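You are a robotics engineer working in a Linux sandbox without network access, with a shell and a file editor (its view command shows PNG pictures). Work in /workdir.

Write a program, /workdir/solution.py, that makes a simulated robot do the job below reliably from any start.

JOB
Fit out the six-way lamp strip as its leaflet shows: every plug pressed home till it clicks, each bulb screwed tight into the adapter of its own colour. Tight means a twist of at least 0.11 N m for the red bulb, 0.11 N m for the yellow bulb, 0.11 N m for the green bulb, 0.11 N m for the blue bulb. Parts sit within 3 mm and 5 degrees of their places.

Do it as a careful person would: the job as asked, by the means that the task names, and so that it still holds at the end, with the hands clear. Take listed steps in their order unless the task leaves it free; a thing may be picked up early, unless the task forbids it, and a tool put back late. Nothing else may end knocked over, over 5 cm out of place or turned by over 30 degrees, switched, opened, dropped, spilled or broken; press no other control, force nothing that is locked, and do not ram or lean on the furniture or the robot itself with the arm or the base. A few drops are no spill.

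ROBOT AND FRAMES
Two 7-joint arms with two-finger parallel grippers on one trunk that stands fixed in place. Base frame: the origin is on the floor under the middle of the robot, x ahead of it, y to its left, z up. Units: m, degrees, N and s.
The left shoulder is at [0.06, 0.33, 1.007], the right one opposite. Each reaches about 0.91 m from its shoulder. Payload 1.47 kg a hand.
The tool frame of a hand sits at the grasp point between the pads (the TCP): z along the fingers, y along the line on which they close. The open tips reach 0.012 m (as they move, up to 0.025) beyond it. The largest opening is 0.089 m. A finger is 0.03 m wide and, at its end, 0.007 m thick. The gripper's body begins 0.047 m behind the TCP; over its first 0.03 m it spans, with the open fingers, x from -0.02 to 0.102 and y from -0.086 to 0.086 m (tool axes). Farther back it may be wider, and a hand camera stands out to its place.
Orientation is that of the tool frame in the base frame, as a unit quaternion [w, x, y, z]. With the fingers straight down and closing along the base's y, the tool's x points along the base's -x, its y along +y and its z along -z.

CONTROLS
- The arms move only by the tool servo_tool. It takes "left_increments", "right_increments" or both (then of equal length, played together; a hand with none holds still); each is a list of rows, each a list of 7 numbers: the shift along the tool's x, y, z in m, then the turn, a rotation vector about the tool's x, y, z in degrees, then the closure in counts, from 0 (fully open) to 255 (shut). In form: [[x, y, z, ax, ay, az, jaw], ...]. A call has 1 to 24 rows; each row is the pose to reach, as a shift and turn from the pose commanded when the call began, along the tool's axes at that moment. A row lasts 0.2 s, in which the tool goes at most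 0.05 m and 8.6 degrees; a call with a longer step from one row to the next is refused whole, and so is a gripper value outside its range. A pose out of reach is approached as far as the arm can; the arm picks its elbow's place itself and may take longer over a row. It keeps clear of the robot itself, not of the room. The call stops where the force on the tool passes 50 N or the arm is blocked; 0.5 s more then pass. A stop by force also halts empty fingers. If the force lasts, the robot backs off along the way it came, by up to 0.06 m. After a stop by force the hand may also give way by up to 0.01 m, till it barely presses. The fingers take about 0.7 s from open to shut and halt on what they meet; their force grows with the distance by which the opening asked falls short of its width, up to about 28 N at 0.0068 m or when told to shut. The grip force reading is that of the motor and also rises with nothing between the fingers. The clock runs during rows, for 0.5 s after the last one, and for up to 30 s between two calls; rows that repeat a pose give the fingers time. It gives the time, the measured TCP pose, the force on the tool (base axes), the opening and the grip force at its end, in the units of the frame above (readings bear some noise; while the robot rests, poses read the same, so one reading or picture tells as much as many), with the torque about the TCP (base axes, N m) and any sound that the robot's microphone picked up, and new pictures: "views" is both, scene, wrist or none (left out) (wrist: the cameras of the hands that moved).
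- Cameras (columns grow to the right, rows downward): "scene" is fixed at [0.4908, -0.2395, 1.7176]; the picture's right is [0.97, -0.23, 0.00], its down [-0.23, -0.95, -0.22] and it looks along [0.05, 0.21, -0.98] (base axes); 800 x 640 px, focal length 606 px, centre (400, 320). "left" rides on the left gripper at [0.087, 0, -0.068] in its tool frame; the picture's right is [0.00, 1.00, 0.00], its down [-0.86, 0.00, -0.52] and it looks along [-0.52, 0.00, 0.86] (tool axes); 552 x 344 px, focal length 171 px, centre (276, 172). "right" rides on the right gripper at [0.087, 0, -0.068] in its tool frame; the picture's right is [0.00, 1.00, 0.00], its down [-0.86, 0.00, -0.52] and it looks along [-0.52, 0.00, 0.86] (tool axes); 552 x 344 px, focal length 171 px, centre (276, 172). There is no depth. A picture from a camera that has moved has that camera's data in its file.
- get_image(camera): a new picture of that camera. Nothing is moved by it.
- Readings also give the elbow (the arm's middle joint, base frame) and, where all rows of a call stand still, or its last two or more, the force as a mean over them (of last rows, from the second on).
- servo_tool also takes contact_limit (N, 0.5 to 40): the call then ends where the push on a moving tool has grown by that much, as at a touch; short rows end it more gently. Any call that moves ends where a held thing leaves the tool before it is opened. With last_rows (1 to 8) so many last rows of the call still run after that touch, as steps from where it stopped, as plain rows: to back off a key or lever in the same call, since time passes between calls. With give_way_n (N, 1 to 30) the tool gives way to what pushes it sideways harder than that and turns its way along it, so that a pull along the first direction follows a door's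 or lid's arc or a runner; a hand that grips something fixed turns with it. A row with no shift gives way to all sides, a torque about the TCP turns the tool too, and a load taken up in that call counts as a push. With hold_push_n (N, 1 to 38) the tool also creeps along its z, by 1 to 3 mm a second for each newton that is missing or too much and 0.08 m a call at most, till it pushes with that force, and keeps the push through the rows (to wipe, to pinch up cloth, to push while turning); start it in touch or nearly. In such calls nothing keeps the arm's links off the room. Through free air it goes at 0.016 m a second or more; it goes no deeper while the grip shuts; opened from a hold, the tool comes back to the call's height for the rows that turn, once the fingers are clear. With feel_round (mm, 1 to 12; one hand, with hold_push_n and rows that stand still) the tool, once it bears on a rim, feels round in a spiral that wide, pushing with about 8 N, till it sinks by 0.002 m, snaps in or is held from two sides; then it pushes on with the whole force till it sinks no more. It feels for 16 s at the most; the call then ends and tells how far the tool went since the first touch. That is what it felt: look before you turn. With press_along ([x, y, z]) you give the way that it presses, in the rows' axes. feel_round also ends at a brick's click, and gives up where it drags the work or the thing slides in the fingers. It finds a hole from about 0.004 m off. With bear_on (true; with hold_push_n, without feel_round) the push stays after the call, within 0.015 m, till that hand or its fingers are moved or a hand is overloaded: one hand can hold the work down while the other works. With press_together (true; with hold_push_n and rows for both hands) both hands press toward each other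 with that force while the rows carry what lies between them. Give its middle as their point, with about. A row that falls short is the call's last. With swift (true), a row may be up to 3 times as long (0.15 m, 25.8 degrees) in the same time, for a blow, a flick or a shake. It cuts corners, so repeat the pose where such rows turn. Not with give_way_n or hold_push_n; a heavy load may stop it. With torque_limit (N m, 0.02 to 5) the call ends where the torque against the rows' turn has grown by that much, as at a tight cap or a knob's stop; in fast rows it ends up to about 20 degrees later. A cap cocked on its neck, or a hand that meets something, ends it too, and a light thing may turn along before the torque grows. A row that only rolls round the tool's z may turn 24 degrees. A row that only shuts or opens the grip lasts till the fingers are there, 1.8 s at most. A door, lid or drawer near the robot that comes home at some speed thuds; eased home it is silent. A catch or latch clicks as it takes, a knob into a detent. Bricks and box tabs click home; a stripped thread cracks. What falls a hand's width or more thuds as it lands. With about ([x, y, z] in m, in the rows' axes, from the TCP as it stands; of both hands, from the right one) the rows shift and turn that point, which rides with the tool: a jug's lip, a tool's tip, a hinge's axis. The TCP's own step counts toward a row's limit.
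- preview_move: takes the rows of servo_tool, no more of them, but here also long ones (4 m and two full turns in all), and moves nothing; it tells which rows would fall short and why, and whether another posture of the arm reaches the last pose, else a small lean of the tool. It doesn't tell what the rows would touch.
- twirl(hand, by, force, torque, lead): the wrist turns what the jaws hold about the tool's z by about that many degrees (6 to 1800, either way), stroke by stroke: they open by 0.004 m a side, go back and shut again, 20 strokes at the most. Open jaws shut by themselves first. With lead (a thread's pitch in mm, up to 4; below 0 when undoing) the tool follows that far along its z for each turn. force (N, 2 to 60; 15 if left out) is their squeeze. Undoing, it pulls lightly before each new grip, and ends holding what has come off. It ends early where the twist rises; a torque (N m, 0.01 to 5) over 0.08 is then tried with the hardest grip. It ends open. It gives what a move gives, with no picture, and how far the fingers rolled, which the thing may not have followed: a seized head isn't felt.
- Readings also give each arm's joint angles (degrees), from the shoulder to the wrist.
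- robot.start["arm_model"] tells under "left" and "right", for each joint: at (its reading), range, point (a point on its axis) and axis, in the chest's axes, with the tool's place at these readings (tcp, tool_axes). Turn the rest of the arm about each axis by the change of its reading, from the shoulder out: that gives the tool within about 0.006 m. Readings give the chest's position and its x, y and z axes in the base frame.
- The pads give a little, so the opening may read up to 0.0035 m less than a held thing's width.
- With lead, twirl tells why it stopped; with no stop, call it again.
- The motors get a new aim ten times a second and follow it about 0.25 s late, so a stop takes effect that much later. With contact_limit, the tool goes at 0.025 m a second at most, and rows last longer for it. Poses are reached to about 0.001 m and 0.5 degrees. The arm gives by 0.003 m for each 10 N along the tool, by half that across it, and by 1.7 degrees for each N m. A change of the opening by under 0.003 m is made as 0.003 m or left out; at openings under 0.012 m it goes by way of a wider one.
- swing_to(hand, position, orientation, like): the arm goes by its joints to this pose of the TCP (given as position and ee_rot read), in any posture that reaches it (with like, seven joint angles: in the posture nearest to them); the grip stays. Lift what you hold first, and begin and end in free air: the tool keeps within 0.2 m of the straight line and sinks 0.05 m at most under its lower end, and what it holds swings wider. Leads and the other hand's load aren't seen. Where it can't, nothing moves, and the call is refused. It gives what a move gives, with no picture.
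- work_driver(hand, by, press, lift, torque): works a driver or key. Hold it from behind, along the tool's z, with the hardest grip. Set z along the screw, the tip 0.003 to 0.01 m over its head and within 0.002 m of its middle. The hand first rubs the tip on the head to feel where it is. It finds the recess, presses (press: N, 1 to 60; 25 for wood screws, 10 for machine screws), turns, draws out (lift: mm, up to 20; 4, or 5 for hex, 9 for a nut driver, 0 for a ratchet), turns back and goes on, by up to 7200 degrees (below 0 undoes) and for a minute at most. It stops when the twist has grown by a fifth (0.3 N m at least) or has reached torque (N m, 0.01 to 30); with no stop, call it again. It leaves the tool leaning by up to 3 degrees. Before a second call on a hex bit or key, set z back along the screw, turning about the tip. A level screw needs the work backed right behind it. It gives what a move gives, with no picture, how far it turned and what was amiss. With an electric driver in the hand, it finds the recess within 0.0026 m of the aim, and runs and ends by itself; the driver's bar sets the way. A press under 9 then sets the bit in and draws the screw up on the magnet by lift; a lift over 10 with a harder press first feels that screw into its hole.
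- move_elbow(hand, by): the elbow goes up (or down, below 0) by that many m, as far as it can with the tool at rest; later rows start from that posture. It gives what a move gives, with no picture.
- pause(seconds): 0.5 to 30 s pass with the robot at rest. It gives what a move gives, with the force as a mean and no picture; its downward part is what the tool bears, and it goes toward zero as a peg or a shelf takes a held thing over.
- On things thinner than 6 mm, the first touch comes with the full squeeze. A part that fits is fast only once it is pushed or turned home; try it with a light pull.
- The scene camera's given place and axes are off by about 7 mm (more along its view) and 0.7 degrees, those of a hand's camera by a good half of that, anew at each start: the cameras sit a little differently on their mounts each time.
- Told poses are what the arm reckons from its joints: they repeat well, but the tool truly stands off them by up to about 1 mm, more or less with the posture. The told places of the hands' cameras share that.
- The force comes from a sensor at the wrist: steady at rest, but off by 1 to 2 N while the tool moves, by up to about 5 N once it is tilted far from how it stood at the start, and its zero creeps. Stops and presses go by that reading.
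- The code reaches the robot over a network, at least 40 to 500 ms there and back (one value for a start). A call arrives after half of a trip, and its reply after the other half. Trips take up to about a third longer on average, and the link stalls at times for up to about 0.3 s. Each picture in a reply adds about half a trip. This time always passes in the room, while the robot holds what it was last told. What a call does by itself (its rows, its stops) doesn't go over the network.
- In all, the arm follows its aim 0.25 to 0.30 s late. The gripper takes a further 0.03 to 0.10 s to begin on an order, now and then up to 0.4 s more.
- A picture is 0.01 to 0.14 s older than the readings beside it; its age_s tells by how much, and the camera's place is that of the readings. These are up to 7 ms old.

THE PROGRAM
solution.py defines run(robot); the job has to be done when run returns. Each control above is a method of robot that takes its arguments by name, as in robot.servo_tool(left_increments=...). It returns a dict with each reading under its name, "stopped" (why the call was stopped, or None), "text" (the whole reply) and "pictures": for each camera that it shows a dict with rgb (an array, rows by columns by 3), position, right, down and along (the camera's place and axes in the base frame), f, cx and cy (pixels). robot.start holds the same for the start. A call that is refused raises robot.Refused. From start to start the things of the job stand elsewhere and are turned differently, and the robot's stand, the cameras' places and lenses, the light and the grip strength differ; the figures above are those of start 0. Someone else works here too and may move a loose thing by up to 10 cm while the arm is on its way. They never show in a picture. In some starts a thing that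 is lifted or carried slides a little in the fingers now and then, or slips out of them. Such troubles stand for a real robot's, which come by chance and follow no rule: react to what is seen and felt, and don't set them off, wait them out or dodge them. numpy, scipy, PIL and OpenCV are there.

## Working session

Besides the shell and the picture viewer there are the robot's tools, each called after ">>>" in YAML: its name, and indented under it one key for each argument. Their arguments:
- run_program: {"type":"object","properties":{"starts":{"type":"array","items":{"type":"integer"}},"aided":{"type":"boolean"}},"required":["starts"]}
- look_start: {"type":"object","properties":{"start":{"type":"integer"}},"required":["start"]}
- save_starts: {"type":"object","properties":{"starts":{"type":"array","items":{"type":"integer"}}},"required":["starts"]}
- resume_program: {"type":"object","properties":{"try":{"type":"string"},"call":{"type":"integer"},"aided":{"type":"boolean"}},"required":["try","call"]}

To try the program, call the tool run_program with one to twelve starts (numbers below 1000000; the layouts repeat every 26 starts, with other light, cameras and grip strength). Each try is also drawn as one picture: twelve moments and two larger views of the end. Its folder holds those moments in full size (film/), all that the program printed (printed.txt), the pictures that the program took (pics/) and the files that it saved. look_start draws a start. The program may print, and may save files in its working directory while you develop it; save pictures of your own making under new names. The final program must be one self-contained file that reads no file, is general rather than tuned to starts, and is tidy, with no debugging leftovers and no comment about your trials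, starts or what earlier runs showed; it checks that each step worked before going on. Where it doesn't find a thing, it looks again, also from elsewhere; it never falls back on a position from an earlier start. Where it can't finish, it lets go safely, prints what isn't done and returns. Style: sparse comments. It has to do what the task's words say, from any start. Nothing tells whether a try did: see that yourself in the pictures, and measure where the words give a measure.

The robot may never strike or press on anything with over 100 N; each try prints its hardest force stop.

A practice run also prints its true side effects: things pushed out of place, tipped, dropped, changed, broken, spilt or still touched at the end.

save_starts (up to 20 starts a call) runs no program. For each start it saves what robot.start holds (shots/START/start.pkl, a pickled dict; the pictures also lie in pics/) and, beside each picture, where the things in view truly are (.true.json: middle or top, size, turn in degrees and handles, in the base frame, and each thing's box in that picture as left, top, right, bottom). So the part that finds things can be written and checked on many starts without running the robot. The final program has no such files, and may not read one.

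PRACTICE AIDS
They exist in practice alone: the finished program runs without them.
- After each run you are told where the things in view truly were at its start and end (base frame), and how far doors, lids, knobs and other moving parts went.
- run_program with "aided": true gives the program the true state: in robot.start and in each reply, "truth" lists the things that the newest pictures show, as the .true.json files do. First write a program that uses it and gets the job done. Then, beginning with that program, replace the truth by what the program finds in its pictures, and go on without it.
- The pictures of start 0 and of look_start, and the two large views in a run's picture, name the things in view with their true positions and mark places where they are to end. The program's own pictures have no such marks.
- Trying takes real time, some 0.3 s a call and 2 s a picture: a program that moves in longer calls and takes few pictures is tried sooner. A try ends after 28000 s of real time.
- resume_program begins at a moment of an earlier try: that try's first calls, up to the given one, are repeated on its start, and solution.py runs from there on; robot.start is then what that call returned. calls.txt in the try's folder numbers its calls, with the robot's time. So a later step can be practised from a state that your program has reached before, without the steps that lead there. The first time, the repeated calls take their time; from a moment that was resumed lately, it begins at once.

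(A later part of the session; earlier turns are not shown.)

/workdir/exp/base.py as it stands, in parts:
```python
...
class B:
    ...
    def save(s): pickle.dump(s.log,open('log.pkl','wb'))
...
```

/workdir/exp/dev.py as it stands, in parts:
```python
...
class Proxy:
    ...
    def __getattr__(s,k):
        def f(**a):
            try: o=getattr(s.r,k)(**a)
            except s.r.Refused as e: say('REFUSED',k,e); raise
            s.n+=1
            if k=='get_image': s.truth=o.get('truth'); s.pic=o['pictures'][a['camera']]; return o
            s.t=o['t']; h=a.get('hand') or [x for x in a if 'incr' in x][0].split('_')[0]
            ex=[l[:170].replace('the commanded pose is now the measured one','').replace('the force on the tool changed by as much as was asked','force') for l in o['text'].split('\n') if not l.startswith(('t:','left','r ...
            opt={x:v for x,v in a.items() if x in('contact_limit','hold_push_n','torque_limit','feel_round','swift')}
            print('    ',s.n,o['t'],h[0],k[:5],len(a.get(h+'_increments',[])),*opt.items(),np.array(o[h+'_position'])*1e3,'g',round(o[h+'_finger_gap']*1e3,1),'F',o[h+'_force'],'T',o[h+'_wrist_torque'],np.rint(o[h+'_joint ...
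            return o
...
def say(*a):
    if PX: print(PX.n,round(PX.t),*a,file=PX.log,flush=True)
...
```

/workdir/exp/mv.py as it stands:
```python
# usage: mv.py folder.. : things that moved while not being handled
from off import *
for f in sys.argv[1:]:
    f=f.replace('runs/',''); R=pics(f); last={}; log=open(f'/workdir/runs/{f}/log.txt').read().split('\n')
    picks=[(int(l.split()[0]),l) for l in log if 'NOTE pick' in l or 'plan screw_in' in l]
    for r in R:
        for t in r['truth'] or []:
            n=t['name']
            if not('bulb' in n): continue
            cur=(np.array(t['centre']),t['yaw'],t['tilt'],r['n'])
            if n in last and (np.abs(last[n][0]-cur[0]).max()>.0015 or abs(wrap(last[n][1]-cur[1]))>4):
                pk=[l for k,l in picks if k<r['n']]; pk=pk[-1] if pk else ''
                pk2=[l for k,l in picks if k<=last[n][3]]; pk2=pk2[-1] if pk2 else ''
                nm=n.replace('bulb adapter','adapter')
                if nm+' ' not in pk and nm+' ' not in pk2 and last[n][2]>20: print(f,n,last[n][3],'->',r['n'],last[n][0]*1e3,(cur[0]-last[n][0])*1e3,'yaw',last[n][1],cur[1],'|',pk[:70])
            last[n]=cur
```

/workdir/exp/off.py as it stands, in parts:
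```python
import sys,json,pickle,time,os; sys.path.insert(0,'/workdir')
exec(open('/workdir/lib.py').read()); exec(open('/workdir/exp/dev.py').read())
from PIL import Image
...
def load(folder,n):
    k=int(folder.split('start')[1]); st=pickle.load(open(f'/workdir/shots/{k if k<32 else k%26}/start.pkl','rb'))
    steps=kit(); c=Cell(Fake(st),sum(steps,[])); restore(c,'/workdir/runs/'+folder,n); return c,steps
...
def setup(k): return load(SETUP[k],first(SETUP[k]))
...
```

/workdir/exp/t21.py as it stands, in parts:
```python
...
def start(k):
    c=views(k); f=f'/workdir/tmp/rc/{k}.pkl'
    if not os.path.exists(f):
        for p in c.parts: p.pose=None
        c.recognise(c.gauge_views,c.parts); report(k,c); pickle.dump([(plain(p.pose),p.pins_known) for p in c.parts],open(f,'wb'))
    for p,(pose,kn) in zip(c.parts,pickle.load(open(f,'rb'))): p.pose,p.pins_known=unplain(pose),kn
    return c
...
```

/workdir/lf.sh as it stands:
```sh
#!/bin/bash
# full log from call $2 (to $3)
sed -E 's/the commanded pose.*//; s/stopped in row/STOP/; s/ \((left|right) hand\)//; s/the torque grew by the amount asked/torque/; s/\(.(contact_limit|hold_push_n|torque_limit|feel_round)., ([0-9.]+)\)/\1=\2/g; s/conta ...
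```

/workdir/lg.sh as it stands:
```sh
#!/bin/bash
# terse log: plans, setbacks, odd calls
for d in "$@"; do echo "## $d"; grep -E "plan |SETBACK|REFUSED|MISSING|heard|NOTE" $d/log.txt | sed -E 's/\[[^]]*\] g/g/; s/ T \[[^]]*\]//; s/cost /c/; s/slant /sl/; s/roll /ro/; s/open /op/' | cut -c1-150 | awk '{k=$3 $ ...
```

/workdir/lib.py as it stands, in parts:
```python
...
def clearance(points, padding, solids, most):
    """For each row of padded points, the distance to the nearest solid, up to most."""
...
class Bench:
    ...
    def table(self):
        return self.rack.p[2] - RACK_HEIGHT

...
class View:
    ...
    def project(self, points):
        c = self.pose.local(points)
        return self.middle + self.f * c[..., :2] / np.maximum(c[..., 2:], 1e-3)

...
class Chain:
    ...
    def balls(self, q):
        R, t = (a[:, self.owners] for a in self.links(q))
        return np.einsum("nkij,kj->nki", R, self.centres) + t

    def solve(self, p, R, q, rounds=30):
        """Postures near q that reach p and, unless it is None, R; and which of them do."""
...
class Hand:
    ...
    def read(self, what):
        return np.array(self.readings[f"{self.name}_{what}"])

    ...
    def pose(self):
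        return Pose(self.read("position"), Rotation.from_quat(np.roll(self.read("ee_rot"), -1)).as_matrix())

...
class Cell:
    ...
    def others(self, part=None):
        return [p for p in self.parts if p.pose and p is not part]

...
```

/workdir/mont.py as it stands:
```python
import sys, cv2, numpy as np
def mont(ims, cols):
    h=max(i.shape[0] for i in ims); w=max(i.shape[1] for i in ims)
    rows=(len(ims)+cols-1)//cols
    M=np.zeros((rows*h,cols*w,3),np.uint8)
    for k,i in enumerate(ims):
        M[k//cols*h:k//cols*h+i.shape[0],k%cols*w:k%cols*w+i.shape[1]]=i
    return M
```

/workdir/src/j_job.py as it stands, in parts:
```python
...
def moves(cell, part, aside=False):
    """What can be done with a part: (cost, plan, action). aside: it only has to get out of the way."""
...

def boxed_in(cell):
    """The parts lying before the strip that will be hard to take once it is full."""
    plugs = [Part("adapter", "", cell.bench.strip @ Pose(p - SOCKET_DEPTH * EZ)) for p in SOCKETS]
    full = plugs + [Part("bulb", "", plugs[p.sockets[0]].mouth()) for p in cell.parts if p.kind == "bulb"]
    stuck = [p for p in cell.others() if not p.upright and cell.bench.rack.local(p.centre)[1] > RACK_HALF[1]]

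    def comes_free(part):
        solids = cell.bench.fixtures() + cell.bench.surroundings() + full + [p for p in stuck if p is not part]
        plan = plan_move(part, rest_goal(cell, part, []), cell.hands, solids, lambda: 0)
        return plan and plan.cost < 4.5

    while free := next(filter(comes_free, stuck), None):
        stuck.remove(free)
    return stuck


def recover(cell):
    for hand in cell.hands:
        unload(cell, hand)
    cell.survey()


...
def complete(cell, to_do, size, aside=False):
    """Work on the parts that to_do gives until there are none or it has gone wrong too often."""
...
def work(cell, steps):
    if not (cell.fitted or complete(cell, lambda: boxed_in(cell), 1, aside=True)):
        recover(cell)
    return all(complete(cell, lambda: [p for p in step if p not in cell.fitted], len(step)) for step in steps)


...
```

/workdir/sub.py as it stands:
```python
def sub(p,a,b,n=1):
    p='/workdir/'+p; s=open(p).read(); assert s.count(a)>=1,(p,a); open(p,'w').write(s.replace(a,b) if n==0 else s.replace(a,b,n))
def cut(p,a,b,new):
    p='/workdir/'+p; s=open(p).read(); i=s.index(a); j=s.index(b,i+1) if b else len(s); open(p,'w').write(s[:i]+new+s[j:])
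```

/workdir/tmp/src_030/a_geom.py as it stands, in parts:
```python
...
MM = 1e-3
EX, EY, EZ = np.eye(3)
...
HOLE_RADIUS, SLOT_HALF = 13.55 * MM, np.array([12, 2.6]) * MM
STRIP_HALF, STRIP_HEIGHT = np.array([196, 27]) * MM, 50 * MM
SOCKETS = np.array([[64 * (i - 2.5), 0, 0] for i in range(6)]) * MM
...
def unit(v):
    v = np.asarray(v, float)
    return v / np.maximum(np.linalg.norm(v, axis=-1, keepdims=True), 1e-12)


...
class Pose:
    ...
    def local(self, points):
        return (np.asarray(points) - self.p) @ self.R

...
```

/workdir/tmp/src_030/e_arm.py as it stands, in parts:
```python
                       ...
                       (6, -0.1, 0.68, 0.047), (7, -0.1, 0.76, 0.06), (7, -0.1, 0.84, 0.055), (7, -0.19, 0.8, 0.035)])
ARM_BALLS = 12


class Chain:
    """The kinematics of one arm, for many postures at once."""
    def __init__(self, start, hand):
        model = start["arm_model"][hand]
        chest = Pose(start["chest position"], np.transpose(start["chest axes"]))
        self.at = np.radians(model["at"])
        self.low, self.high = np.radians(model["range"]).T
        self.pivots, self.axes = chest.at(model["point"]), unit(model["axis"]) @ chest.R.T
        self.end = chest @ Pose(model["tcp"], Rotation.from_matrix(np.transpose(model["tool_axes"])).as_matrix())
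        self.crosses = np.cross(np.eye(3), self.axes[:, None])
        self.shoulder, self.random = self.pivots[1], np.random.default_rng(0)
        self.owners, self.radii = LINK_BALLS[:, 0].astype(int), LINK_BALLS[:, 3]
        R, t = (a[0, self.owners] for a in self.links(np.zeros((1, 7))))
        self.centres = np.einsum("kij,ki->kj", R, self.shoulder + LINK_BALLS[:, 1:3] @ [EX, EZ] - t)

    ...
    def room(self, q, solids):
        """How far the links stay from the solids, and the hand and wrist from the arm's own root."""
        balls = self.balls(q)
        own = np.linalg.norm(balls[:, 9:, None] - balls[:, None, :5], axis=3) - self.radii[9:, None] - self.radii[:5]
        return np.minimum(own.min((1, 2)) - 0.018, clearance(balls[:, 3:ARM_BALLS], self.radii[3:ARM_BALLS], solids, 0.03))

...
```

```bash
cd /workdir
./lg.sh runs/030_start27 | grep -v "heard: snap" | grep -v " plan " | cut -c1-110; for k in 31 48; do ./lg.sh runs/030_start$k | grep -v "heard: snap" | grep -v " plan " | cut -c1-110; done
```

```text
## runs/030_start27
10 15 NOTE boxed [] 6s
14 48 NOTE pick night light right c2.17 END op81 ->14
43 100 NOTE pick night light left c1.56 END op85 ->14
61 128 NOTE pick night light left c1.69 sl66 d6 op59 ->19
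74 155 NOTE pick night light right c1.17 sl0 d5 op59 ->31
98 200 NOTE pick night light right c3.10 sl-102 d6 op52 ->14
115 226 NOTE pick night light right c1.23 sl-50 d10 op59 ->19
128 250 NOTE pick night light right c1.13 sl12 d6 op59 ->31
152 290 NOTE pick red adapter right c0.81 sl0 d10 op53 ->31
177 337 NOTE pick yellow adapter left c1.49 sl74 d7 op53 ->19
179 343 REFUSED swing_to it found no way there; nothing moved
179 343 REFUSED swing_to it found no way there; nothing moved
180 345 REFUSED swing_to it found no way there; nothing moved
180 345 SETBACK no clear way for the arm
183 350 NOTE pick yellow adapter left c3.16 sl74 d6 op49 ->19
185 362 REFUSED swing_to it found no way there; nothing moved
185 362 REFUSED swing_to it found no way there; nothing moved
186 365 REFUSED swing_to it found no way there; nothing moved
186 365 SETBACK no clear way for the arm
193 386 NOTE pick blue adapter right c1.92 END op89 ->14
212 424 NOTE pick blue adapter right c1.36 sl-50 d6 op53 ->19
226 450 NOTE pick blue adapter right c0.70 sl0 d11 op53 ->31
250 492 NOTE pick green adapter right c2.49 END op89 ->14
268 528 NOTE pick green adapter right c1.59 sl66 d10 op53 ->19
281 554 NOTE pick green adapter right c0.57 sl0 d11 op53 ->31
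299 585 NOTE pick yellow adapter left c3.58 sl74 d6 op49 ->19
301 593 REFUSED swing_to it found no way there; nothing moved
301 593 REFUSED swing_to it found no way there; nothing moved
302 595 REFUSED swing_to it found no way there; nothing moved
302 595 SETBACK no clear way for the arm
305 600 NOTE pick yellow adapter left c4.50 sl82 d7 op53 ->19
313 617 REFUSED swing_to it found no way there; nothing moved
313 617 REFUSED swing_to it found no way there; nothing moved
313 617 REFUSED swing_to it found no way there; nothing moved
313 617 SETBACK no clear way for the arm
313 617 REFUSED swing_to it found no way there; nothing moved
313 617 REFUSED swing_to it found no way there; nothing moved
313 617 REFUSED swing_to it found no way there; nothing moved
313 617 SETBACK no clear way for the arm
313 617 REFUSED swing_to it found no way there; nothing moved
313 617 REFUSED swing_to it found no way there; nothing moved
313 617 REFUSED swing_to it found no way there; nothing moved
313 617 SETBACK no clear way for the arm
319 631 NOTE pick yellow adapter right c2.49 sl12 d11 op53 ->31
343 681 NOTE pick red bulb right c6.61 sl-58 d3 op50 ->14
397 811 NOTE screwed [-0. -0.  0.]
403 822 NOTE pick yellow bulb right c2.37 END op88 ->14
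424 855 NOTE pick yellow bulb right c0.93 sl-66 d10 op57 ->14
431 866 REFUSED swing_to it found no way there; nothing moved
476 979 NOTE screwed [-0. -0.  0.]
482 988 NOTE pick green bulb right c1.70 sl-50 d10 op57 ->14
490 1001 REFUSED swing_to it found no way there; nothing moved
490 1001 REFUSED swing_to it found no way there; nothing moved
549 1124 NOTE screwed [0. 0. 0.]
555 1134 NOTE pick blue bulb right c3.89 sl74 d7 op50 ->23
570 1158 NOTE pick blue bulb right c0.92 sl-12 d11 op57 ->14
624 1279 NOTE screwed [-0. -0.  0.]
## runs/030_start31
11 18 NOTE boxed [] 15s
15 53 NOTE pick night light right c1.05 sl58 d11 op59 ->19
23 69 REFUSED swing_to it found no way there; nothing moved
29 78 NOTE pick night light right c1.07 sl0 d5 op59 ->31
51 116 NOTE pick night light right c3.01 sl66 d10 op59 ->19
66 143 NOTE pick night light right c1.04 sl12 d6 op59 ->31
90 194 NOTE pick red adapter right c1.19 sl66 d10 op53 ->19
97 207 REFUSED swing_to it found no way there; nothing moved
98 210 REFUSED swing_to it found no way there; nothing moved
105 221 NOTE pick red adapter right c0.74 sl0 d11 op53 ->31
131 273 NOTE pick blue adapter right c1.73 sl74 d8 op53 ->19
139 286 REFUSED swing_to it found no way there; nothing moved
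146 300 NOTE pick blue adapter right c1.86 sl-36 d4 op53 ->31
172 348 NOTE pick yellow adapter right c0.97 sl-90 d11 op49 ->14
188 378 SETBACK the red bulb is not where it was
197 399 NOTE pick yellow adapter right c1.56 sl74 d10 op53 ->19
210 423 NOTE pick yellow adapter right c0.91 sl12 d11 op53 ->31
234 461 NOTE pick green adapter right c2.52 sl74 d7 op53 ->19
250 490 NOTE pick green adapter right c1.60 sl-12 d11 op53 ->31
277 539 NOTE pick red bulb right c1.78 END op88 ->14
293 564 NOTE pick red bulb right c1.07 sl-66 d10 op57 ->14
349 690 NOTE screwed [-0. -0.  0.]
354 699 NOTE pick yellow bulb right c2.85 sl-74 d7 op57 ->14
363 716 REFUSED swing_to it found no way there; nothing moved
416 840 NOTE screwed [ 0. -0.  0.]
424 852 NOTE pick green bulb right c1.31 sl-74 d11 op57 ->14
545 1057 NOTE screwed [0. 0. 0.]
552 1068 NOTE pick blue bulb right c1.05 sl-66 d10 op57 ->14
628 1210 NOTE screwed [-0.  0.  0.]
## runs/030_start48
11 19 NOTE boxed ['red adapter', 'green adapter', 'green bulb'] 9s
15 54 NOTE pick red adapter left c4.41 sl90 d-3 op53 ->14
28 80 NOTE boxed ['green adapter', 'green bulb'] 4s
33 94 NOTE pick green bulb left c5.36 sl78 d0 op57 ->14
46 118 NOTE boxed [] 3s
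53 133 NOTE pick night light left c1.02 sl12 d6 op59 ->31
75 176 NOTE pick night light left c0.99 sl58 d11 op59 ->19
84 195 REFUSED swing_to it found no way there; nothing moved
97 222 NOTE pick night light right c1.65 sl12 d6 op59 ->31
133 304 NOTE pick blue adapter right c1.32 sl74 d10 op53 ->19
141 319 REFUSED swing_to it found no way there; nothing moved
141 319 REFUSED swing_to it found no way there; nothing moved
149 335 NOTE pick blue adapter right c1.29 sl0 d11 op53 ->31
174 384 NOTE pick red adapter right c1.35 sl74 d11 op53 ->19
187 413 NOTE pick red adapter left c1.17 sl0 d11 op53 ->31
212 465 NOTE pick yellow adapter left c2.45 END op89 ->14
230 498 NOTE pick yellow adapter left c1.21 sl74 d10 op53 ->19
245 527 NOTE pick yellow adapter left c1.58 sl12 d11 op53 ->31
272 582 NOTE pick green adapter right c2.50 END op89 ->14
290 618 NOTE pick green adapter right c1.06 sl74 d10 op53 ->19
303 646 NOTE pick green adapter right c1.07 sl24 d11 op53 ->31
329 696 NOTE pick red bulb left c0.65 sl12 d10 op57 ->14
380 824 NOTE screwed [0. 0. 0.]
385 832 NOTE pick yellow bulb left c2.79 sl-66 d7 op53 ->14
453 986 NOTE screwed [-0. -0.  0.]
458 994 NOTE pick green bulb left c0.91 sl-66 d11 op57 ->14
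550 1179 NOTE screwed [-0.  0. -0.]
555 1187 NOTE pick blue bulb right c1.48 sl-82 d10 op57 ->14
608 1327 NOTE screwed [-0.  0. -0.]
```

```bash
cd /workdir && ls runs/030_start27 | grep -v "^cp" | head -20; sed -n 176,186p runs/030_start27/calls.txt | cut -c1-250; W=200 ./lf.sh 030_start27 177 186;  W=200 ./lf.sh 030_start27 305 319
```

```text
calls.txt
film
film.png
g3
g5
log.txt
pics
pics.pkl
printed.txt
solution.py
176 337.2 s swing_to
177 337.4 s get_image
178 339.9 s servo_tool
179 342.8 s swing_to
180 344.8 s swing_to
181 347.6 s swing_to
182 349.6 s swing_to
183 349.8 s get_image
184 359.7 s servo_tool
185 362.1 s swing_to
186 364.8 s swing_to
177 337 look 55 drift [ 0.3 0.2 -0.3]
177 337 found yellow adapter [ 276.3 -169.3 750.5] tilt 89 ERR [-0.7 1.7 0.5] tilt 90 yaw 85.0 pins -6/0
177 337 0.8s
177 337 review yellow adapter [ 276.3 -169.3 750.5] tilt 89 ERR [-0.7 1.7 0.5] tilt 90 yaw 85.0 pins -6/-0
177 337 inspect yellow adapter [ 276.3 -169.3 750.5] tilt 89 ERR [-0.7 1.7 0.5] tilt 90 yaw 85.0 pins 118/89
177 337 NOTE pick yellow adapter left cost 1.49 sl74 d7 op53 ->19
178 339.9 l servo 1 [ 366.6 -145.3 809.6] g 54.2 F [0.2,-0.3,-1.0] T [-0.01,0.11,-0.02] 
179 342.8 l swing 0 [ 292.6 -189.3 813.6] g 54.2 F [-0.1,-0.3,-0.5] T [0.05,-0.02,0.0] [ 53 39 17 87 -12 67 -48]
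179 343 REFUSED swing_to it found no way there; nothing moved
179 343 REFUSED swing_to it found no way there; nothing moved
180 344.8 l swing 0 [ 261.5 -206. 893.7] g 54.2 F [-0.4,-0.4,0.3] T [0.04,-0.04,0.0] [ 68 32 10 84 -20 76 -11]
180 345 REFUSED swing_to it found no way there; nothing moved
180 345 SETBACK no clear way for the arm
180 345 == checkpoint
181 347.6 l swing 0 [ 255.5 322.3 1005.4] g 54.2 F [-0.1,-0.7,-1.7] T [0.12,0.15,-0.06] [ 16 -16 -6 130 -6 111 -60]
182 349.6 l swing 0 [ 70.8 659.5 1096.4] g 54.2 F [-0.3,0.1,0.0] T [-0.01,-0.04,0.02] [ -42 -36 -32 122 -18 90 -101]
183 350 found yellow adapter [ 276.4 -171. 748.4] tilt 90 ERR [-0.6 0. -1.6] tilt 90 yaw 85.0 pins -157/89
183 350 found green adapter [ 482.8 -454.2 748.2] tilt 90 ERR [ 0.8 0.8 -2.8] tilt 90 yaw -173.0 pins 7/-0
183 350 found blue adapter [ 328.2 -569.3 748.9] tilt 90 ERR [ 0.2 -0.3 -1.1] tilt 90 yaw -167.0 pins 104/0
183 350 found red bulb [ 291.4 -387.8 746.7] tilt 78 ERR [-0.6 -0.8 -2.3] tilt 78 yaw 129.0 pins -5/0
183 350 found yellow bulb [ 491.4 -339.3 746.5] tilt 78 ERR [ 0.4 -0.3 -2.5] tilt 78 yaw 51.0 pins 6/0
183 350 found green bulb [ 260.4 -309.5 746.1] tilt 78 ERR [-0.6 -0.5 -2.9] tilt 78 yaw -152.0 pins -155/-0
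183 350 found blue bulb [ 426.1 -576.6 746.6] tilt 78 ERR [ 1.1 -0.6 -2.4] tilt 78 yaw -52.0 pins -142/0
183 350 3.5s
183 350 == checkpoint
183 350 plan stand_up 0 yellow adapter left cost 3.16 slant 74 roll -10 open 49 5.2s
183 350 NOTE pick yellow adapter left cost 3.16 sl74 d6 op49 ->19
184 359.7 l servo 1 [ 71.9 659.3 1096.6] g 49.6 F [-0.2,-0.2,-0.1] T [0.03,-0.04,0.01] 
185 362.1 l swing 0 [279.8 233.1 940.9] g 49.6 F [-0.3,-0.8,-1.6] T [0.19,0.09,-0.09] [ 28 -2 3 128 -6 101 -50]
185 362 REFUSED swing_to it found no way there; nothing moved
185 362 REFUSED swing_to it found no way there; nothing moved
186 364.8 l swing 0 [ 277.3 -132.7 892.2] g 49.6 F [-0.3,-0.4,0.1] T [0.04,-0.03,-0.01] [ 62 28 11 90 -18 83 -17]
186 365 REFUSED swing_to it found no way there; nothing moved
186 365 SETBACK no clear way for the arm
186 365 == checkpoint
305 600 found yellow adapter [ 276.4 -170.9 748.4] tilt 90 ERR [-0.6 0.1 -1.6] tilt 90 yaw 85.0 pins -157/89
305 600 found red bulb [ 291.4 -387.8 746.7] tilt 78 ERR [-0.6 -0.8 -2.3] tilt 78 yaw 129.0 pins -5/0
305 600 found yellow bulb [ 491.4 -339.3 746.5] tilt 78 ERR [ 0.4 -0.3 -2.5] tilt 78 yaw 51.0 pins 6/0
305 600 found green bulb [ 260.4 -309.4 746.3] tilt 78 ERR [-0.6 -0.4 -2.7] tilt 78 yaw -152.0 pins -154/-0
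305 600 found blue bulb [ 426.2 -576.6 746.6] tilt 78 ERR [ 1.2 -0.6 -2.4] tilt 78 yaw -52.0 pins -141/0
305 600 1.6s
305 600 == checkpoint
305 600 plan stand_up 0 yellow adapter left cost 4.50 slant 82 roll -10 open 53 3.0s
305 600 NOTE pick yellow adapter left cost 4.50 sl82 d7 op53 ->19
306 605.8 l servo 1 [ 72.1 659. 1097. ] g 53.6 F [0.0,-0.1,0.0] T [0.02,0.01,0.02] 
307 608.9 l swing 0 [279.3 237.9 942.2] g 53.6 F [-0.4,-0.5,-1.4] T [0.15,0.05,-0.04] [ 24 -11 4 134 -5 95 -25]
308 610.6 l swing 0 [ 261.8 -200.5 814.4] g 53.6 F [-0.8,-0.2,0.3] T [0.03,-0.09,0.02] [ 65 32 10 98 -21 56 -8]
309 611 look 45 drift [-0.1 -0.8 -0.7]
309 611 review yellow adapter [ 276.7 -169.2 748.4] tilt 90 ERR [-0.3 1.8 -1.6] tilt 90 yaw 85.0 pins 166/89
310 614.0 l servo 12 cl=6 [ 272.4 -190.9 766.5] g 53.6 F [-0.2,0.3,0.4] T [-0.04,-0.02,0.01] 
311 615.2 l servo 1 [ 272.2 -190.9 766.4] g 40.3 F [-0.2,0.1,0.3] T [0.01,-0.01,0.01] 
312 616.7 l servo 3 [ 272.1 -190.4 806.1] g 40.3 F [-0.3,-0.1,-0.2] T [0.01,-0.03,0.01] 
313 617 look 47 drift [ 0.2 -0.7 -0.4]
313 617 load [ 1.8 -0.2 16.7] [56.7 -0.1 -8.5] yellow adapter [ 276.1 -169.9 789.1] tilt 89 ERR [-0.9 1.1 -0.9] tilt 90 yaw 159.0 pins 117/89
313 617 REFUSED swing_to it found no way there; nothing moved
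313 617 REFUSED swing_to it found no way there; nothing moved
313 617 REFUSED swing_to it found no way there; nothing moved
313 617 SETBACK no clear way for the arm
313 617 REFUSED swing_to it found no way there; nothing moved
313 617 REFUSED swing_to it found no way there; nothing moved
313 617 REFUSED swing_to it found no way there; nothing moved
313 617 SETBACK no clear way for the arm
313 617 REFUSED swing_to it found no way there; nothing moved
313 617 REFUSED swing_to it found no way there; nothing moved
313 617 REFUSED swing_to it found no way there; nothing moved
313 617 SETBACK no clear way for the arm
314 622.0 l swing 0 [ 308.6 -217.5 836.3] g 40.3 F [-0.4,0.2,1.8] T [0.06,0.28,0.01] [ 56 34 29 113 -98 66 90]
315 624.1 l swing 0 [ 330.7 -233.2 826. ] g 40.3 F [-0.3,0.2,1.7] T [0.21,0.28,0.03] [ 44 41 34 124 -143 77 150]
316 624 look 49 drift [-0.9 0.5 -1.2]
316 624 load [ 2.1 -0.2 16.7] [56.7 -0.1 -8.2] yellow adapter [ 343.1 -242.4 803.6] tilt 0 ERR [ 0.1 -0.4 -0.4] tilt 1 yaw 135.0 pins 135/0
317 628.4 l servo 18 cl=3 [ 332. -234.5 798. ] g 40.3 F [-0.4,0.0,2.9] T [0.21,0.28,0.05] STOP 17: force; 
317 628 lower -> 1.2
318 629.5 l servo 1 [ 331.8 -234.2 798. ] g 48.4 F [-0.1,0.1,2.3] T [0.21,0.28,0.03] 
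319 630.9 l servo 3 [ 331.3 -234.1 845.9] g 48.4 F [-0.3,0.4,2.4] T [0.21,0.3,0.0] 
319 631 == checkpoint
319 631 plan plug_in 30 yellow adapter right cost 2.49 slant 12 roll 0 open 53 1.3s
319 631 NOTE pick yellow adapter right cost 2.49 sl12 d11 op53 ->31
```

```bash
cd /workdir && export PYTHONPATH=$PYTHONPATH:exp OMP_NUM_THREADS=1; python3 - <<'E'
from sub import *
sub('exp/dev.py',"say('REFUSED',k,e); raise","say('REFUSED',k,a.get('hand'),np.rint(a.get('like',[])).astype(int),np.array(a.get('position',[]))*1e3,str(e)[:20]); raise")
E
python3 - <<'E'
from off import *
c,steps=load('030_start27',180)
L,Rr=c.hands
print(np.degrees(Rr.q),Rr.read('elbow'),np.degrees(L.q),L.read('elbow'))
rb=Rr.chain.balls(Rr.q[None])[0]; print(np.rint(rb*1e3))
def gap(q):
    b=L.chain.balls(np.radians([q]))[0]; d=np.linalg.norm(b[:,None]-rb,axis=2)-L.chain.radii[:,None]-Rr.chain.radii
    return round(d.min()*1e3),np.unravel_index(d.argmin(),d.shape)
for q in ([53,39,17,87,-12,67,-48],[68,32,10,84,-20,76,-11],[62,28,11,90,-18,83,-17],[65,32,10,98,-21,56,-8],[56,34,29,113,-98,66,90]): print(q,gap(q))
q=L.chain.solve(np.array([[.2615,-.206,.814]]),L.pose.R[None],L.q[None])[0][0]; print(np.degrees(q),gap(np.degrees(q)))
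E
```

```text
[-78.1 -28.7  -7.3 122.2  -3.4  86.4 -56.5] [ 0.  -0.2  1.3] [ 67.9  32.4   9.5  84.1 -19.9  76.2 -10.7] [0.1 0.1 1.2]
[[  60. -330.  807.]
 [  60. -330.  907.]
 [  60. -330. 1007.]
 [  50. -283. 1095.]
 [  40. -236. 1182.]
 [  34. -238. 1285.]
 [  37. -309. 1347.]
 [  44. -390. 1357.]
 [  52. -469. 1352.]
 [  61. -559. 1346.]
 [  71. -659. 1360.]
 [  72. -658. 1300.]
 [  71. -659. 1220.]
 [  71. -659. 1140.]
 [ 151. -701. 1180.]]
[53, 39, 17, 87, -12, 67, -48] (101, (np.int64(14), np.int64(1)))
[68, 32, 10, 84, -20, 76, -11] (39, (np.int64(9), np.int64(4)))
[62, 28, 11, 90, -18, 83, -17] (84, (np.int64(9), np.int64(4)))
[65, 32, 10, 98, -21, 56, -8] (56, (np.int64(10), np.int64(3)))
[56, 34, 29, 113, -98, 66, 90] (47, (np.int64(10), np.int64(2)))
[ 68.   38.    8.7  88.6 -21.7  66.5  -7.7] (47, (np.int64(10), np.int64(2)))
```

```bash
cd /workdir && export PYTHONPATH=$PYTHONPATH:exp OMP_NUM_THREADS=1; python3 - <<'E'
from off import *
ims=[]
for k in range(26):
    st=pickle.load(open(f'shots/{k}/start.pkl','rb')); v=View(st['pictures']['scene'],'scene'); im=np.array(st['pictures']['scene']['rgb']).copy()
    for s in(1,-1):
        for r,col in((.33,(0,255,0)),(.55,(255,0,0))):
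            q=v.project(np.array([.07,s*(.33+r),0.])); cv2.circle(im,tuple(np.rint(q).astype(int).tolist()),10,col,-1)
    ims.append(cv2.resize(im,(280,224),interpolation=cv2.INTER_AREA))
Image.fromarray(mont(ims,6)).save('tmp/a.png')
E
```

```text
(no output)
```

View /workdir/tmp/a.png

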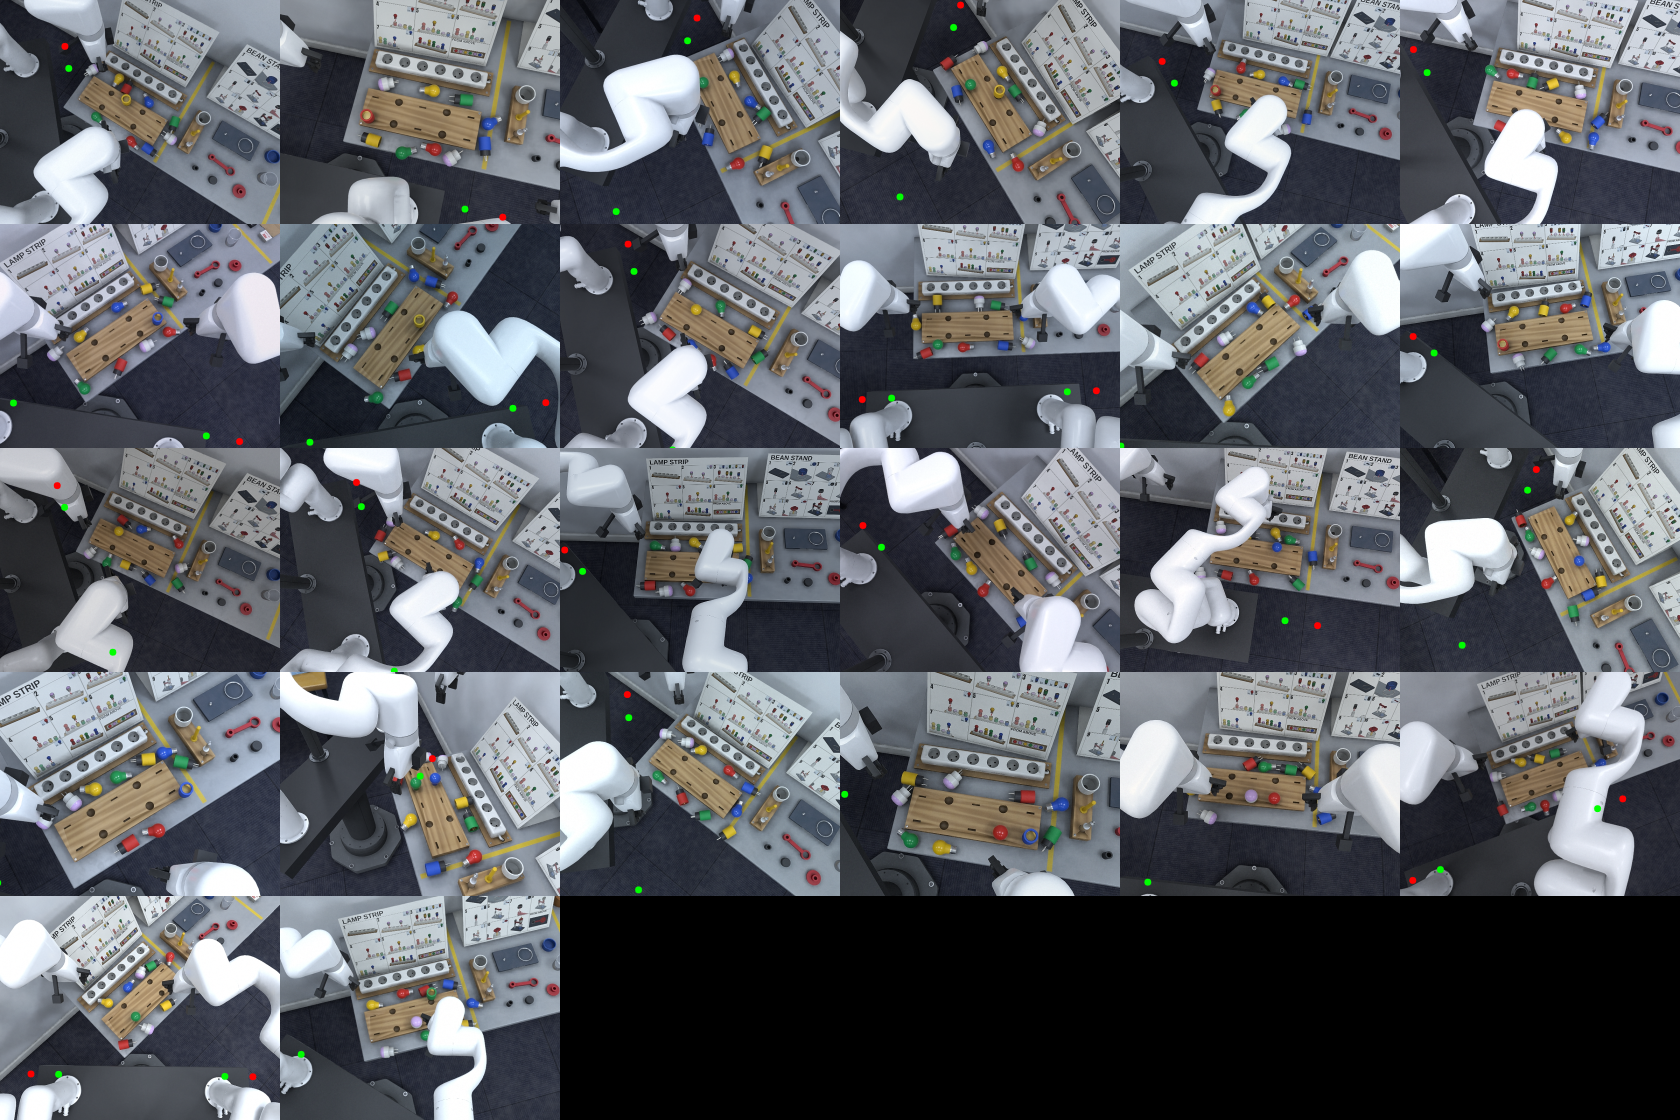

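```bash
cd /workdir && export PYTHONPATH=$PYTHONPATH:exp OMP_NUM_THREADS=1; python3 - <<'E'
from sub import *
sub('src/e_arm.py','''ARM_BALLS = 12
''','''ARM_BALLS = 12
# The other arm's root while it is parked: toward the middle and above its shoulder.
PARKED_BALLS = np.array([(0, -0.1), (0, 0), (0.05, 0.09), (0.095, 0.18), (0.095, 0.28)])
''')
sub('src/e_arm.py','''        self.owners, self.radii =''','''        self.neighbour = self.shoulder * [1, -1, 1] + PARKED_BALLS @ [np.sign(self.shoulder[1]) * EY, EZ]
        self.owners, self.radii =''')
sub('src/e_arm.py','''and the hand and wrist from the arm's own root."""''','''and the hand and wrist from the roots of both arms."""''')
sub('src/e_arm.py','''        return np.minimum(own.min((1, 2)) - 0.018, clearance(balls[:, 3:ARM_BALLS], self.radii[3:ARM_BALLS], solids, 0.03))''',
'''        other = np.linalg.norm(balls[:, 8:, None] - self.neighbour, axis=3) - self.radii[8:, None] - 0.07
        return np.min([own.min((1, 2)) - 0.018, other.min((1, 2)) - 0.055,
                       clearance(balls[:, 3:ARM_BALLS], self.radii[3:ARM_BALLS], solids, 0.03)], 0)''')
sub('src/a_geom.py','''STRIP_HALF, STRIP''','''TABLE_CORNER = np.array([-248, -136]) * MM
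STRIP_HALF, STRIP''')
sub('src/j_job.py','''def boxed_in(cell):''','''def at_the_brink(cell):
    """The lying bulbs that a short roll would take off the table."""
    def may_fall(bulb):
        ends = bulb.centre + np.outer([-0.025, 0.025], unit(np.cross(EZ, bulb.pose.z)))
        return (cell.bench.rack.local(ends)[:, :2] < TABLE_CORNER).any()

    return [p for p in cell.others() if p.kind == "bulb" and not p.upright and may_fall(p)]


def boxed_in(cell):''')
sub('src/j_job.py','''    if not (cell.fitted or complete(cell, lambda: boxed_in(cell), 1, aside=True)):
        recover(cell)
''','''    for ill_placed in (at_the_brink, boxed_in):
        if not (cell.fitted or complete(cell, lambda: ill_placed(cell), 1, aside=True)):
            recover(cell)
''')
E
python3 build.py exp/dev.py; cat exp/t21.py; cat seq.sh; python3 - <<'E'
from off import *
for k in range(26):
    c,_=setup(k); b=at_the_brink(c)
    if b: print(k,[(p.name,[(round(m[0],1),m[2].__name__,m[1].hand.name) for m in moves(c,p,True)]) for p in b])
E
```

```text
# offline: play the whole sequence
from t25 import *
def start(k):
    c=views(k); f=f'/workdir/tmp/rc/{k}.pkl'
    if not os.path.exists(f):
        for p in c.parts: p.pose=None
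        c.recognise(c.gauge_views,c.parts); report(k,c); pickle.dump([(plain(p.pose),p.pins_known) for p in c.parts],open(f,'wb'))
    for p,(pose,kn) in zip(c.parts,pickle.load(open(f,'rb'))): p.pose,p.pins_known=unplain(pose),kn
    return c
if __name__=='__main__':
  for k in map(int,sys.argv[1:]):
    c=start(k); P=c.parts; steps=[None,P[:2],P[2:6]]+[[p] for p in P[6:]]; out=[]; t=time.time()
    for h in c.hands: h.parked=False
    for p in c.parts:
        if not p.pose: p.pose=socket_goal(c,p).sites[0]; c.fitted.append(p)
    for step in steps:
        for _ in range(16):
            pend=boxed_in(c) if step is None else [p for p in step if p not in c.fitted and p.pose]
            if not pend: break
            try: pl,a=next_move(c,pend,step is None)
            except Setback as e:
                out.append(f'!!NOWAY {[p.name for p in pend]}')
                if step is None: break
                pickle.dump((plain(state(c)),[c.parts.index(p) for p in pend]),open(f'/workdir/tmp/nw/{k}_{c.parts.index(pend[0])}.pkl','wb'))
                for p in pend:
                    p.pose=socket_goal(c,p).sites[0] if p.shape.pins else c.adapter(p).mouth(720); c.fitted.append(p)
                break
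            p=pl.part; hd=hold(pl).split(); p.rests+=a is lay_down; p.pins_known|=not p.upright; nm=''.join(w[0] for w in p.name.split())
            if a is None: c.fitted.append(p); p.pose=c.adapter(p).mouth(720); tag=f'S{pl.goal.sweep}'
            else:
                s=pl.goal.seats(p.moved(pl.tool.inverse()@p.pose),c.obstacles(p)); s=within_reach(pl.hand,s,30)
                p.pose=min(s,key=lambda s:s[0]+np.linalg.norm(s[2].p-p.pose.p))[2]; tag={plug_in:'P',stand_up:'U',lay_down:'L'}[a]+('*' if p not in pend or step is None else '')
                if a is lay_down: tag+='E' if hd[0]=='END' else hd[1]
                if a is plug_in: c.fitted.append(p)
            out.append(f'{nm}:{tag}{pl.hand.name[0]}{pl.cost:.0f}'+('!' if pl.cost>6 else ''))
        else: out.append('!!LOOP')
    print(k,' '.join(out),f'{time.time()-t:.0f}s',flush=True)
#!/bin/bash
export PYTHONPATH=$PYTHONPATH:exp OMP_NUM_THREADS=1 OPENBLAS_NUM_THREADS=1
A=(); B=(); i=0; for k in "$@"; do if (( i++ % 2 )); then B+=($k); else A+=($k); fi; done
python3 exp/t21.py "${A[@]}" > tmp/f1.txt 2>&1 & python3 exp/t21.py "${B[@]}" > tmp/f2.txt 2>&1; wait
cat tmp/f1.txt tmp/f2.txt | grep -E "s$|Error|File" | sort -n | sed -E 's/ [a-z]+:(P|S[0-9]+)[lr][0-2]//g; s/ [a-z]+:U[lr][0-3]//g'
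1 [('green bulb', [(np.float64(4.0), 'stand_up', 'right')])]
7 [('green bulb', [(np.float64(6.6), 'stand_up', 'left'), (np.float64(6.0), 'lay_down', 'right')])]
9 [('yellow bulb', [(np.float64(6.4), 'stand_up', 'left'), (np.float64(5.8), 'lay_down', 'left')])]
18 [('red bulb', [(np.float64(2.9), 'stand_up', 'left')])]
22 [('yellow bulb', [(np.float64(4.6), 'stand_up', 'left')])]
```

```bash
cd /workdir && ./seq.sh 1 14 16 19 23 25 2>&1 | cut -c1-250
```

```text
1 nl:LEl2 nl:Ld6r3 ba:LEr2 ga:LEr2 rb:Ur7! yb:LEr3 bb:Ur5 43s
14 ra:LEr2 ga:LEr3 ya:LEr2 yb:Ul4 gb:LEl2 75s
16 ya:LEr2 gb:LEr1 30s
19 nl:LEr2 nl:LEr2 ga:LEl2 ra:LEl3 rb:Ur4 71s
23 ya:L*d-3r4 nl:LEr3 ba:Ld10r1 ga:LEr4 rb:Ur4 gb:LEl1 56s
25 ba:LEr2 ra:LEl2 ya:LEr2 rb:LEl1 yb:LEl2 79s
```

>>> run_program:
  starts: [70,33,35,40]
  aided: true

```text
start 70: the program ran to its end; ended at 1226 s after 627 calls; force stops 0; side effects: none; picture: runs/031_start70/film.png
truly, at the start (base frame, m): dome night light middle [0.497, 0.202, 0.754], turned 150.0 degrees; dome night light middle [0.425, 0.259, 0.754], turned -112.0 degrees; red bulb adapter middle [0.397, -0.005, 0.75], turned 135.0 degrees; yellow bulb adapter middle [0.684, 0.007, 0.75], turned 109.0 degrees; green bulb adapter middle [0.706, -0.136, 0.75], turned -89.0 degrees; blue bulb adapter middle [0.605, -0.148, 0.777], turned -163.0 degrees; red bulb middle [0.462, -0.079, 0.749], turned 110.0 degrees; yellow bulb middle [0.547, 0.15, 0.749], turned -176.0 degrees; green bulb middle [0.612, 0.063, 0.749], turned -65.0 degrees; blue bulb middle [0.729, -0.066, 0.749], turned -148.0 degrees; stand post middle [0.75, -0.184, 0.8], turned -45.0 degrees; lamp strip leaflet middle [0.755, 0.256, 0.863], turned -45.0 degrees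; stopper rod middle [0.791, -0.143, 0.806], turned -45.0 degrees
truly, at the end (base frame, m): dome night light middle [0.565, 0.234, 0.781], turned -180.0 degrees; dome night light middle [0.701, 0.098, 0.781], turned 180.0 degrees; red bulb adapter middle [0.521, 0.279, 0.785], turned 180.0 degrees; yellow bulb adapter middle [0.611, 0.189, 0.785], turned 180.0 degrees; green bulb adapter middle [0.656, 0.144, 0.785], turned 0.0 degrees; blue bulb adapter middle [0.746, 0.053, 0.785], turned 180.0 degrees; red bulb middle [0.521, 0.28, 0.841], turned 173.0 degrees; yellow bulb middle [0.611, 0.189, 0.841], turned -116.0 degrees; green bulb middle [0.657, 0.144, 0.841], turned -127.0 degrees; blue bulb middle [0.746, 0.054, 0.845], turned -140.0 degrees
the red adapter is not where it was
The lamp strip is fitted out.

start 33: the program ran to its end; ended at 1459 s after 725 calls; force stops 0; side effects: none; picture: runs/031_start33/film.png
truly, at the start (base frame, m): dome night light middle [0.468, 0.171, 0.754], turned 45.0 degrees; dome night light middle [0.53, 0.095, 0.754], turned -173.0 degrees; red bulb adapter middle [0.349, -0.011, 0.75], turned 94.0 degrees; yellow bulb adapter middle [0.537, -0.117, 0.777], turned -125.0 degrees; green bulb adapter middle [0.607, -0.003, 0.75], turned -134.0 degrees; blue bulb adapter middle [0.695, -0.21, 0.75], turned -119.0 degrees; red bulb middle [0.614, -0.255, 0.749], turned 136.0 degrees; yellow bulb middle [0.437, -0.109, 0.749], turned -67.0 degrees; green bulb middle [0.284, 0.099, 0.747], turned 139.0 degrees; blue bulb middle [0.753, -0.126, 0.749], turned -85.0 degrees; stand post middle [0.75, -0.255, 0.8], turned -45.0 degrees; stopper rod middle [0.791, -0.214, 0.806], turned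 -45.0 degrees; lamp strip leaflet middle [0.731, 0.204, 0.863], turned -45.0 degrees; spacer sleeve middle [0.764, -0.361, 0.745], turned -45.0 degrees; bean hopper middle [0.841, -0.163, 0.778], turned -45.0 degrees
truly, at the end (base frame, m): dome night light middle [0.701, 0.028, 0.781], turned 0.0 degrees; dome night light middle [0.565, 0.163, 0.781], turned -180.0 degrees; red bulb adapter middle [0.52, 0.209, 0.785], turned 180.0 degrees; yellow bulb adapter middle [0.61, 0.118, 0.785], turned 180.0 degrees; green bulb adapter middle [0.656, 0.073, 0.785], turned 180.0 degrees; blue bulb adapter middle [0.747, -0.018, 0.785], turned 180.0 degrees; red bulb middle [0.52, 0.208, 0.841], turned -127.0 degrees; yellow bulb middle [0.61, 0.118, 0.841], turned -177.0 degrees; green bulb middle [0.656, 0.072, 0.841], turned -71.0 degrees; blue bulb middle [0.747, -0.018, 0.841], turned -177.0 degrees
the green bulb does not go in
the pins of the yellow adapter do not find their holes
the pins of the yellow adapter do not find their holes
The lamp strip is fitted out.

start 35: the program ran to its end; ended at 1354 s after 624 calls; force stops 0; side effects: none; picture: runs/031_start35/film.png
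truly, at the start (base frame, m): dome night light middle [0.356, -0.242, 0.754], turned 149.0 degrees; dome night light middle [0.538, -0.037, 0.755], turned -79.0 degrees; red bulb adapter middle [0.316, 0.221, 0.75], turned 112.0 degrees; yellow bulb adapter middle [0.542, 0.154, 0.752], turned -91.0 degrees; green bulb adapter middle [0.526, -0.13, 0.75], turned 168.0 degrees; blue bulb adapter middle [0.34, -0.153, 0.75], turned -99.0 degrees; red bulb middle [0.342, 0.029, 0.749], turned -87.0 degrees; yellow bulb middle [0.463, 0.253, 0.749], turned 8.0 degrees; green bulb middle [0.354, 0.149, 0.768], turned 173.0 degrees; blue bulb middle [0.481, -0.223, 0.749], turned 140.0 degrees; stopper rod middle [0.508, -0.31, 0.806], turned -90.0 degrees; stand post middle [0.45, -0.31, 0.8], turned -90.0 degrees; bean hopper middle [0.58, -0.31, 0.778], turned -90.0 degrees; spacer sleeve middle [0.385, -0.395, 0.745], turned -90.0 degrees; lamp strip leaflet middle [0.773, -0.009, 0.863], turned -94.0 degrees
truly, at the end (base frame, m): dome night light middle [0.616, -0.076, 0.781], turned 135.0 degrees; dome night light middle [0.615, 0.116, 0.781], turned -45.0 degrees; red bulb adapter middle [0.615, 0.18, 0.785], turned 135.0 degrees; yellow bulb adapter middle [0.615, 0.052, 0.785], turned -45.0 degrees; green bulb adapter middle [0.615, -0.012, 0.785], turned 135.0 degrees; blue bulb adapter middle [0.615, -0.14, 0.785], turned 135.0 degrees; red bulb middle [0.615, 0.18, 0.841], turned 14.0 degrees; yellow bulb middle [0.615, 0.052, 0.841], turned -130.0 degrees; green bulb middle [0.615, -0.012, 0.841], turned -164.0 degrees; blue bulb middle [0.615, -0.14, 0.841], turned -134.0 degrees
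the red bulb is not where it was
the yellow bulb is not where it was
The lamp strip is fitted out.

start 40: the program ran to its end; ended at 1536 s after 688 calls; force stops 0; side effects: none; picture: runs/031_start40/film.png
truly, at the start (base frame, m): dome night light middle [0.341, -0.033, 0.754], turned -126.0 degrees; dome night light middle [0.524, 0.1, 0.753], turned 50.0 degrees; red bulb adapter middle [0.302, 0.041, 0.75], turned 139.0 degrees; yellow bulb adapter middle [0.698, -0.095, 0.75], turned -126.0 degrees; green bulb adapter middle [0.7, -0.182, 0.75], turned 21.0 degrees; blue bulb adapter middle [0.59, -0.063, 0.777], turned -97.0 degrees; red bulb middle [0.422, -0.092, 0.749], turned 137.0 degrees; yellow bulb middle [0.595, 0.034, 0.749], turned -38.0 degrees; green bulb middle [0.459, 0.146, 0.749], turned -134.0 degrees; blue bulb middle [0.628, -0.239, 0.749], turned -165.0 degrees; lamp strip leaflet middle [0.75, 0.194, 0.863], turned -42.0 degrees; stand post middle [0.75, -0.255, 0.8], turned -45.0 degrees; stopper rod middle [0.791, -0.214, 0.806], turned -45.0 degrees
truly, at the end (base frame, m): dome night light middle [0.701, 0.028, 0.781], turned 180.0 degrees; dome night light middle [0.565, 0.163, 0.781], turned -180.0 degrees; red bulb adapter middle [0.52, 0.209, 0.785], turned 180.0 degrees; yellow bulb adapter middle [0.611, 0.118, 0.785], turned 180.0 degrees; green bulb adapter middle [0.656, 0.073, 0.785], turned 180.0 degrees; blue bulb adapter middle [0.746, -0.018, 0.785], turned 0.0 degrees; red bulb middle [0.519, 0.208, 0.841], turned -56.0 degrees; yellow bulb middle [0.611, 0.118, 0.841], turned -69.0 degrees; green bulb middle [0.655, 0.072, 0.841], turned -156.0 degrees; blue bulb middle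 [0.746, -0.018, 0.841], turned 173.0 degrees
the pins of the blue adapter do not find their holes
the pins of the blue adapter do not find their holes
The lamp strip is fitted out.
```

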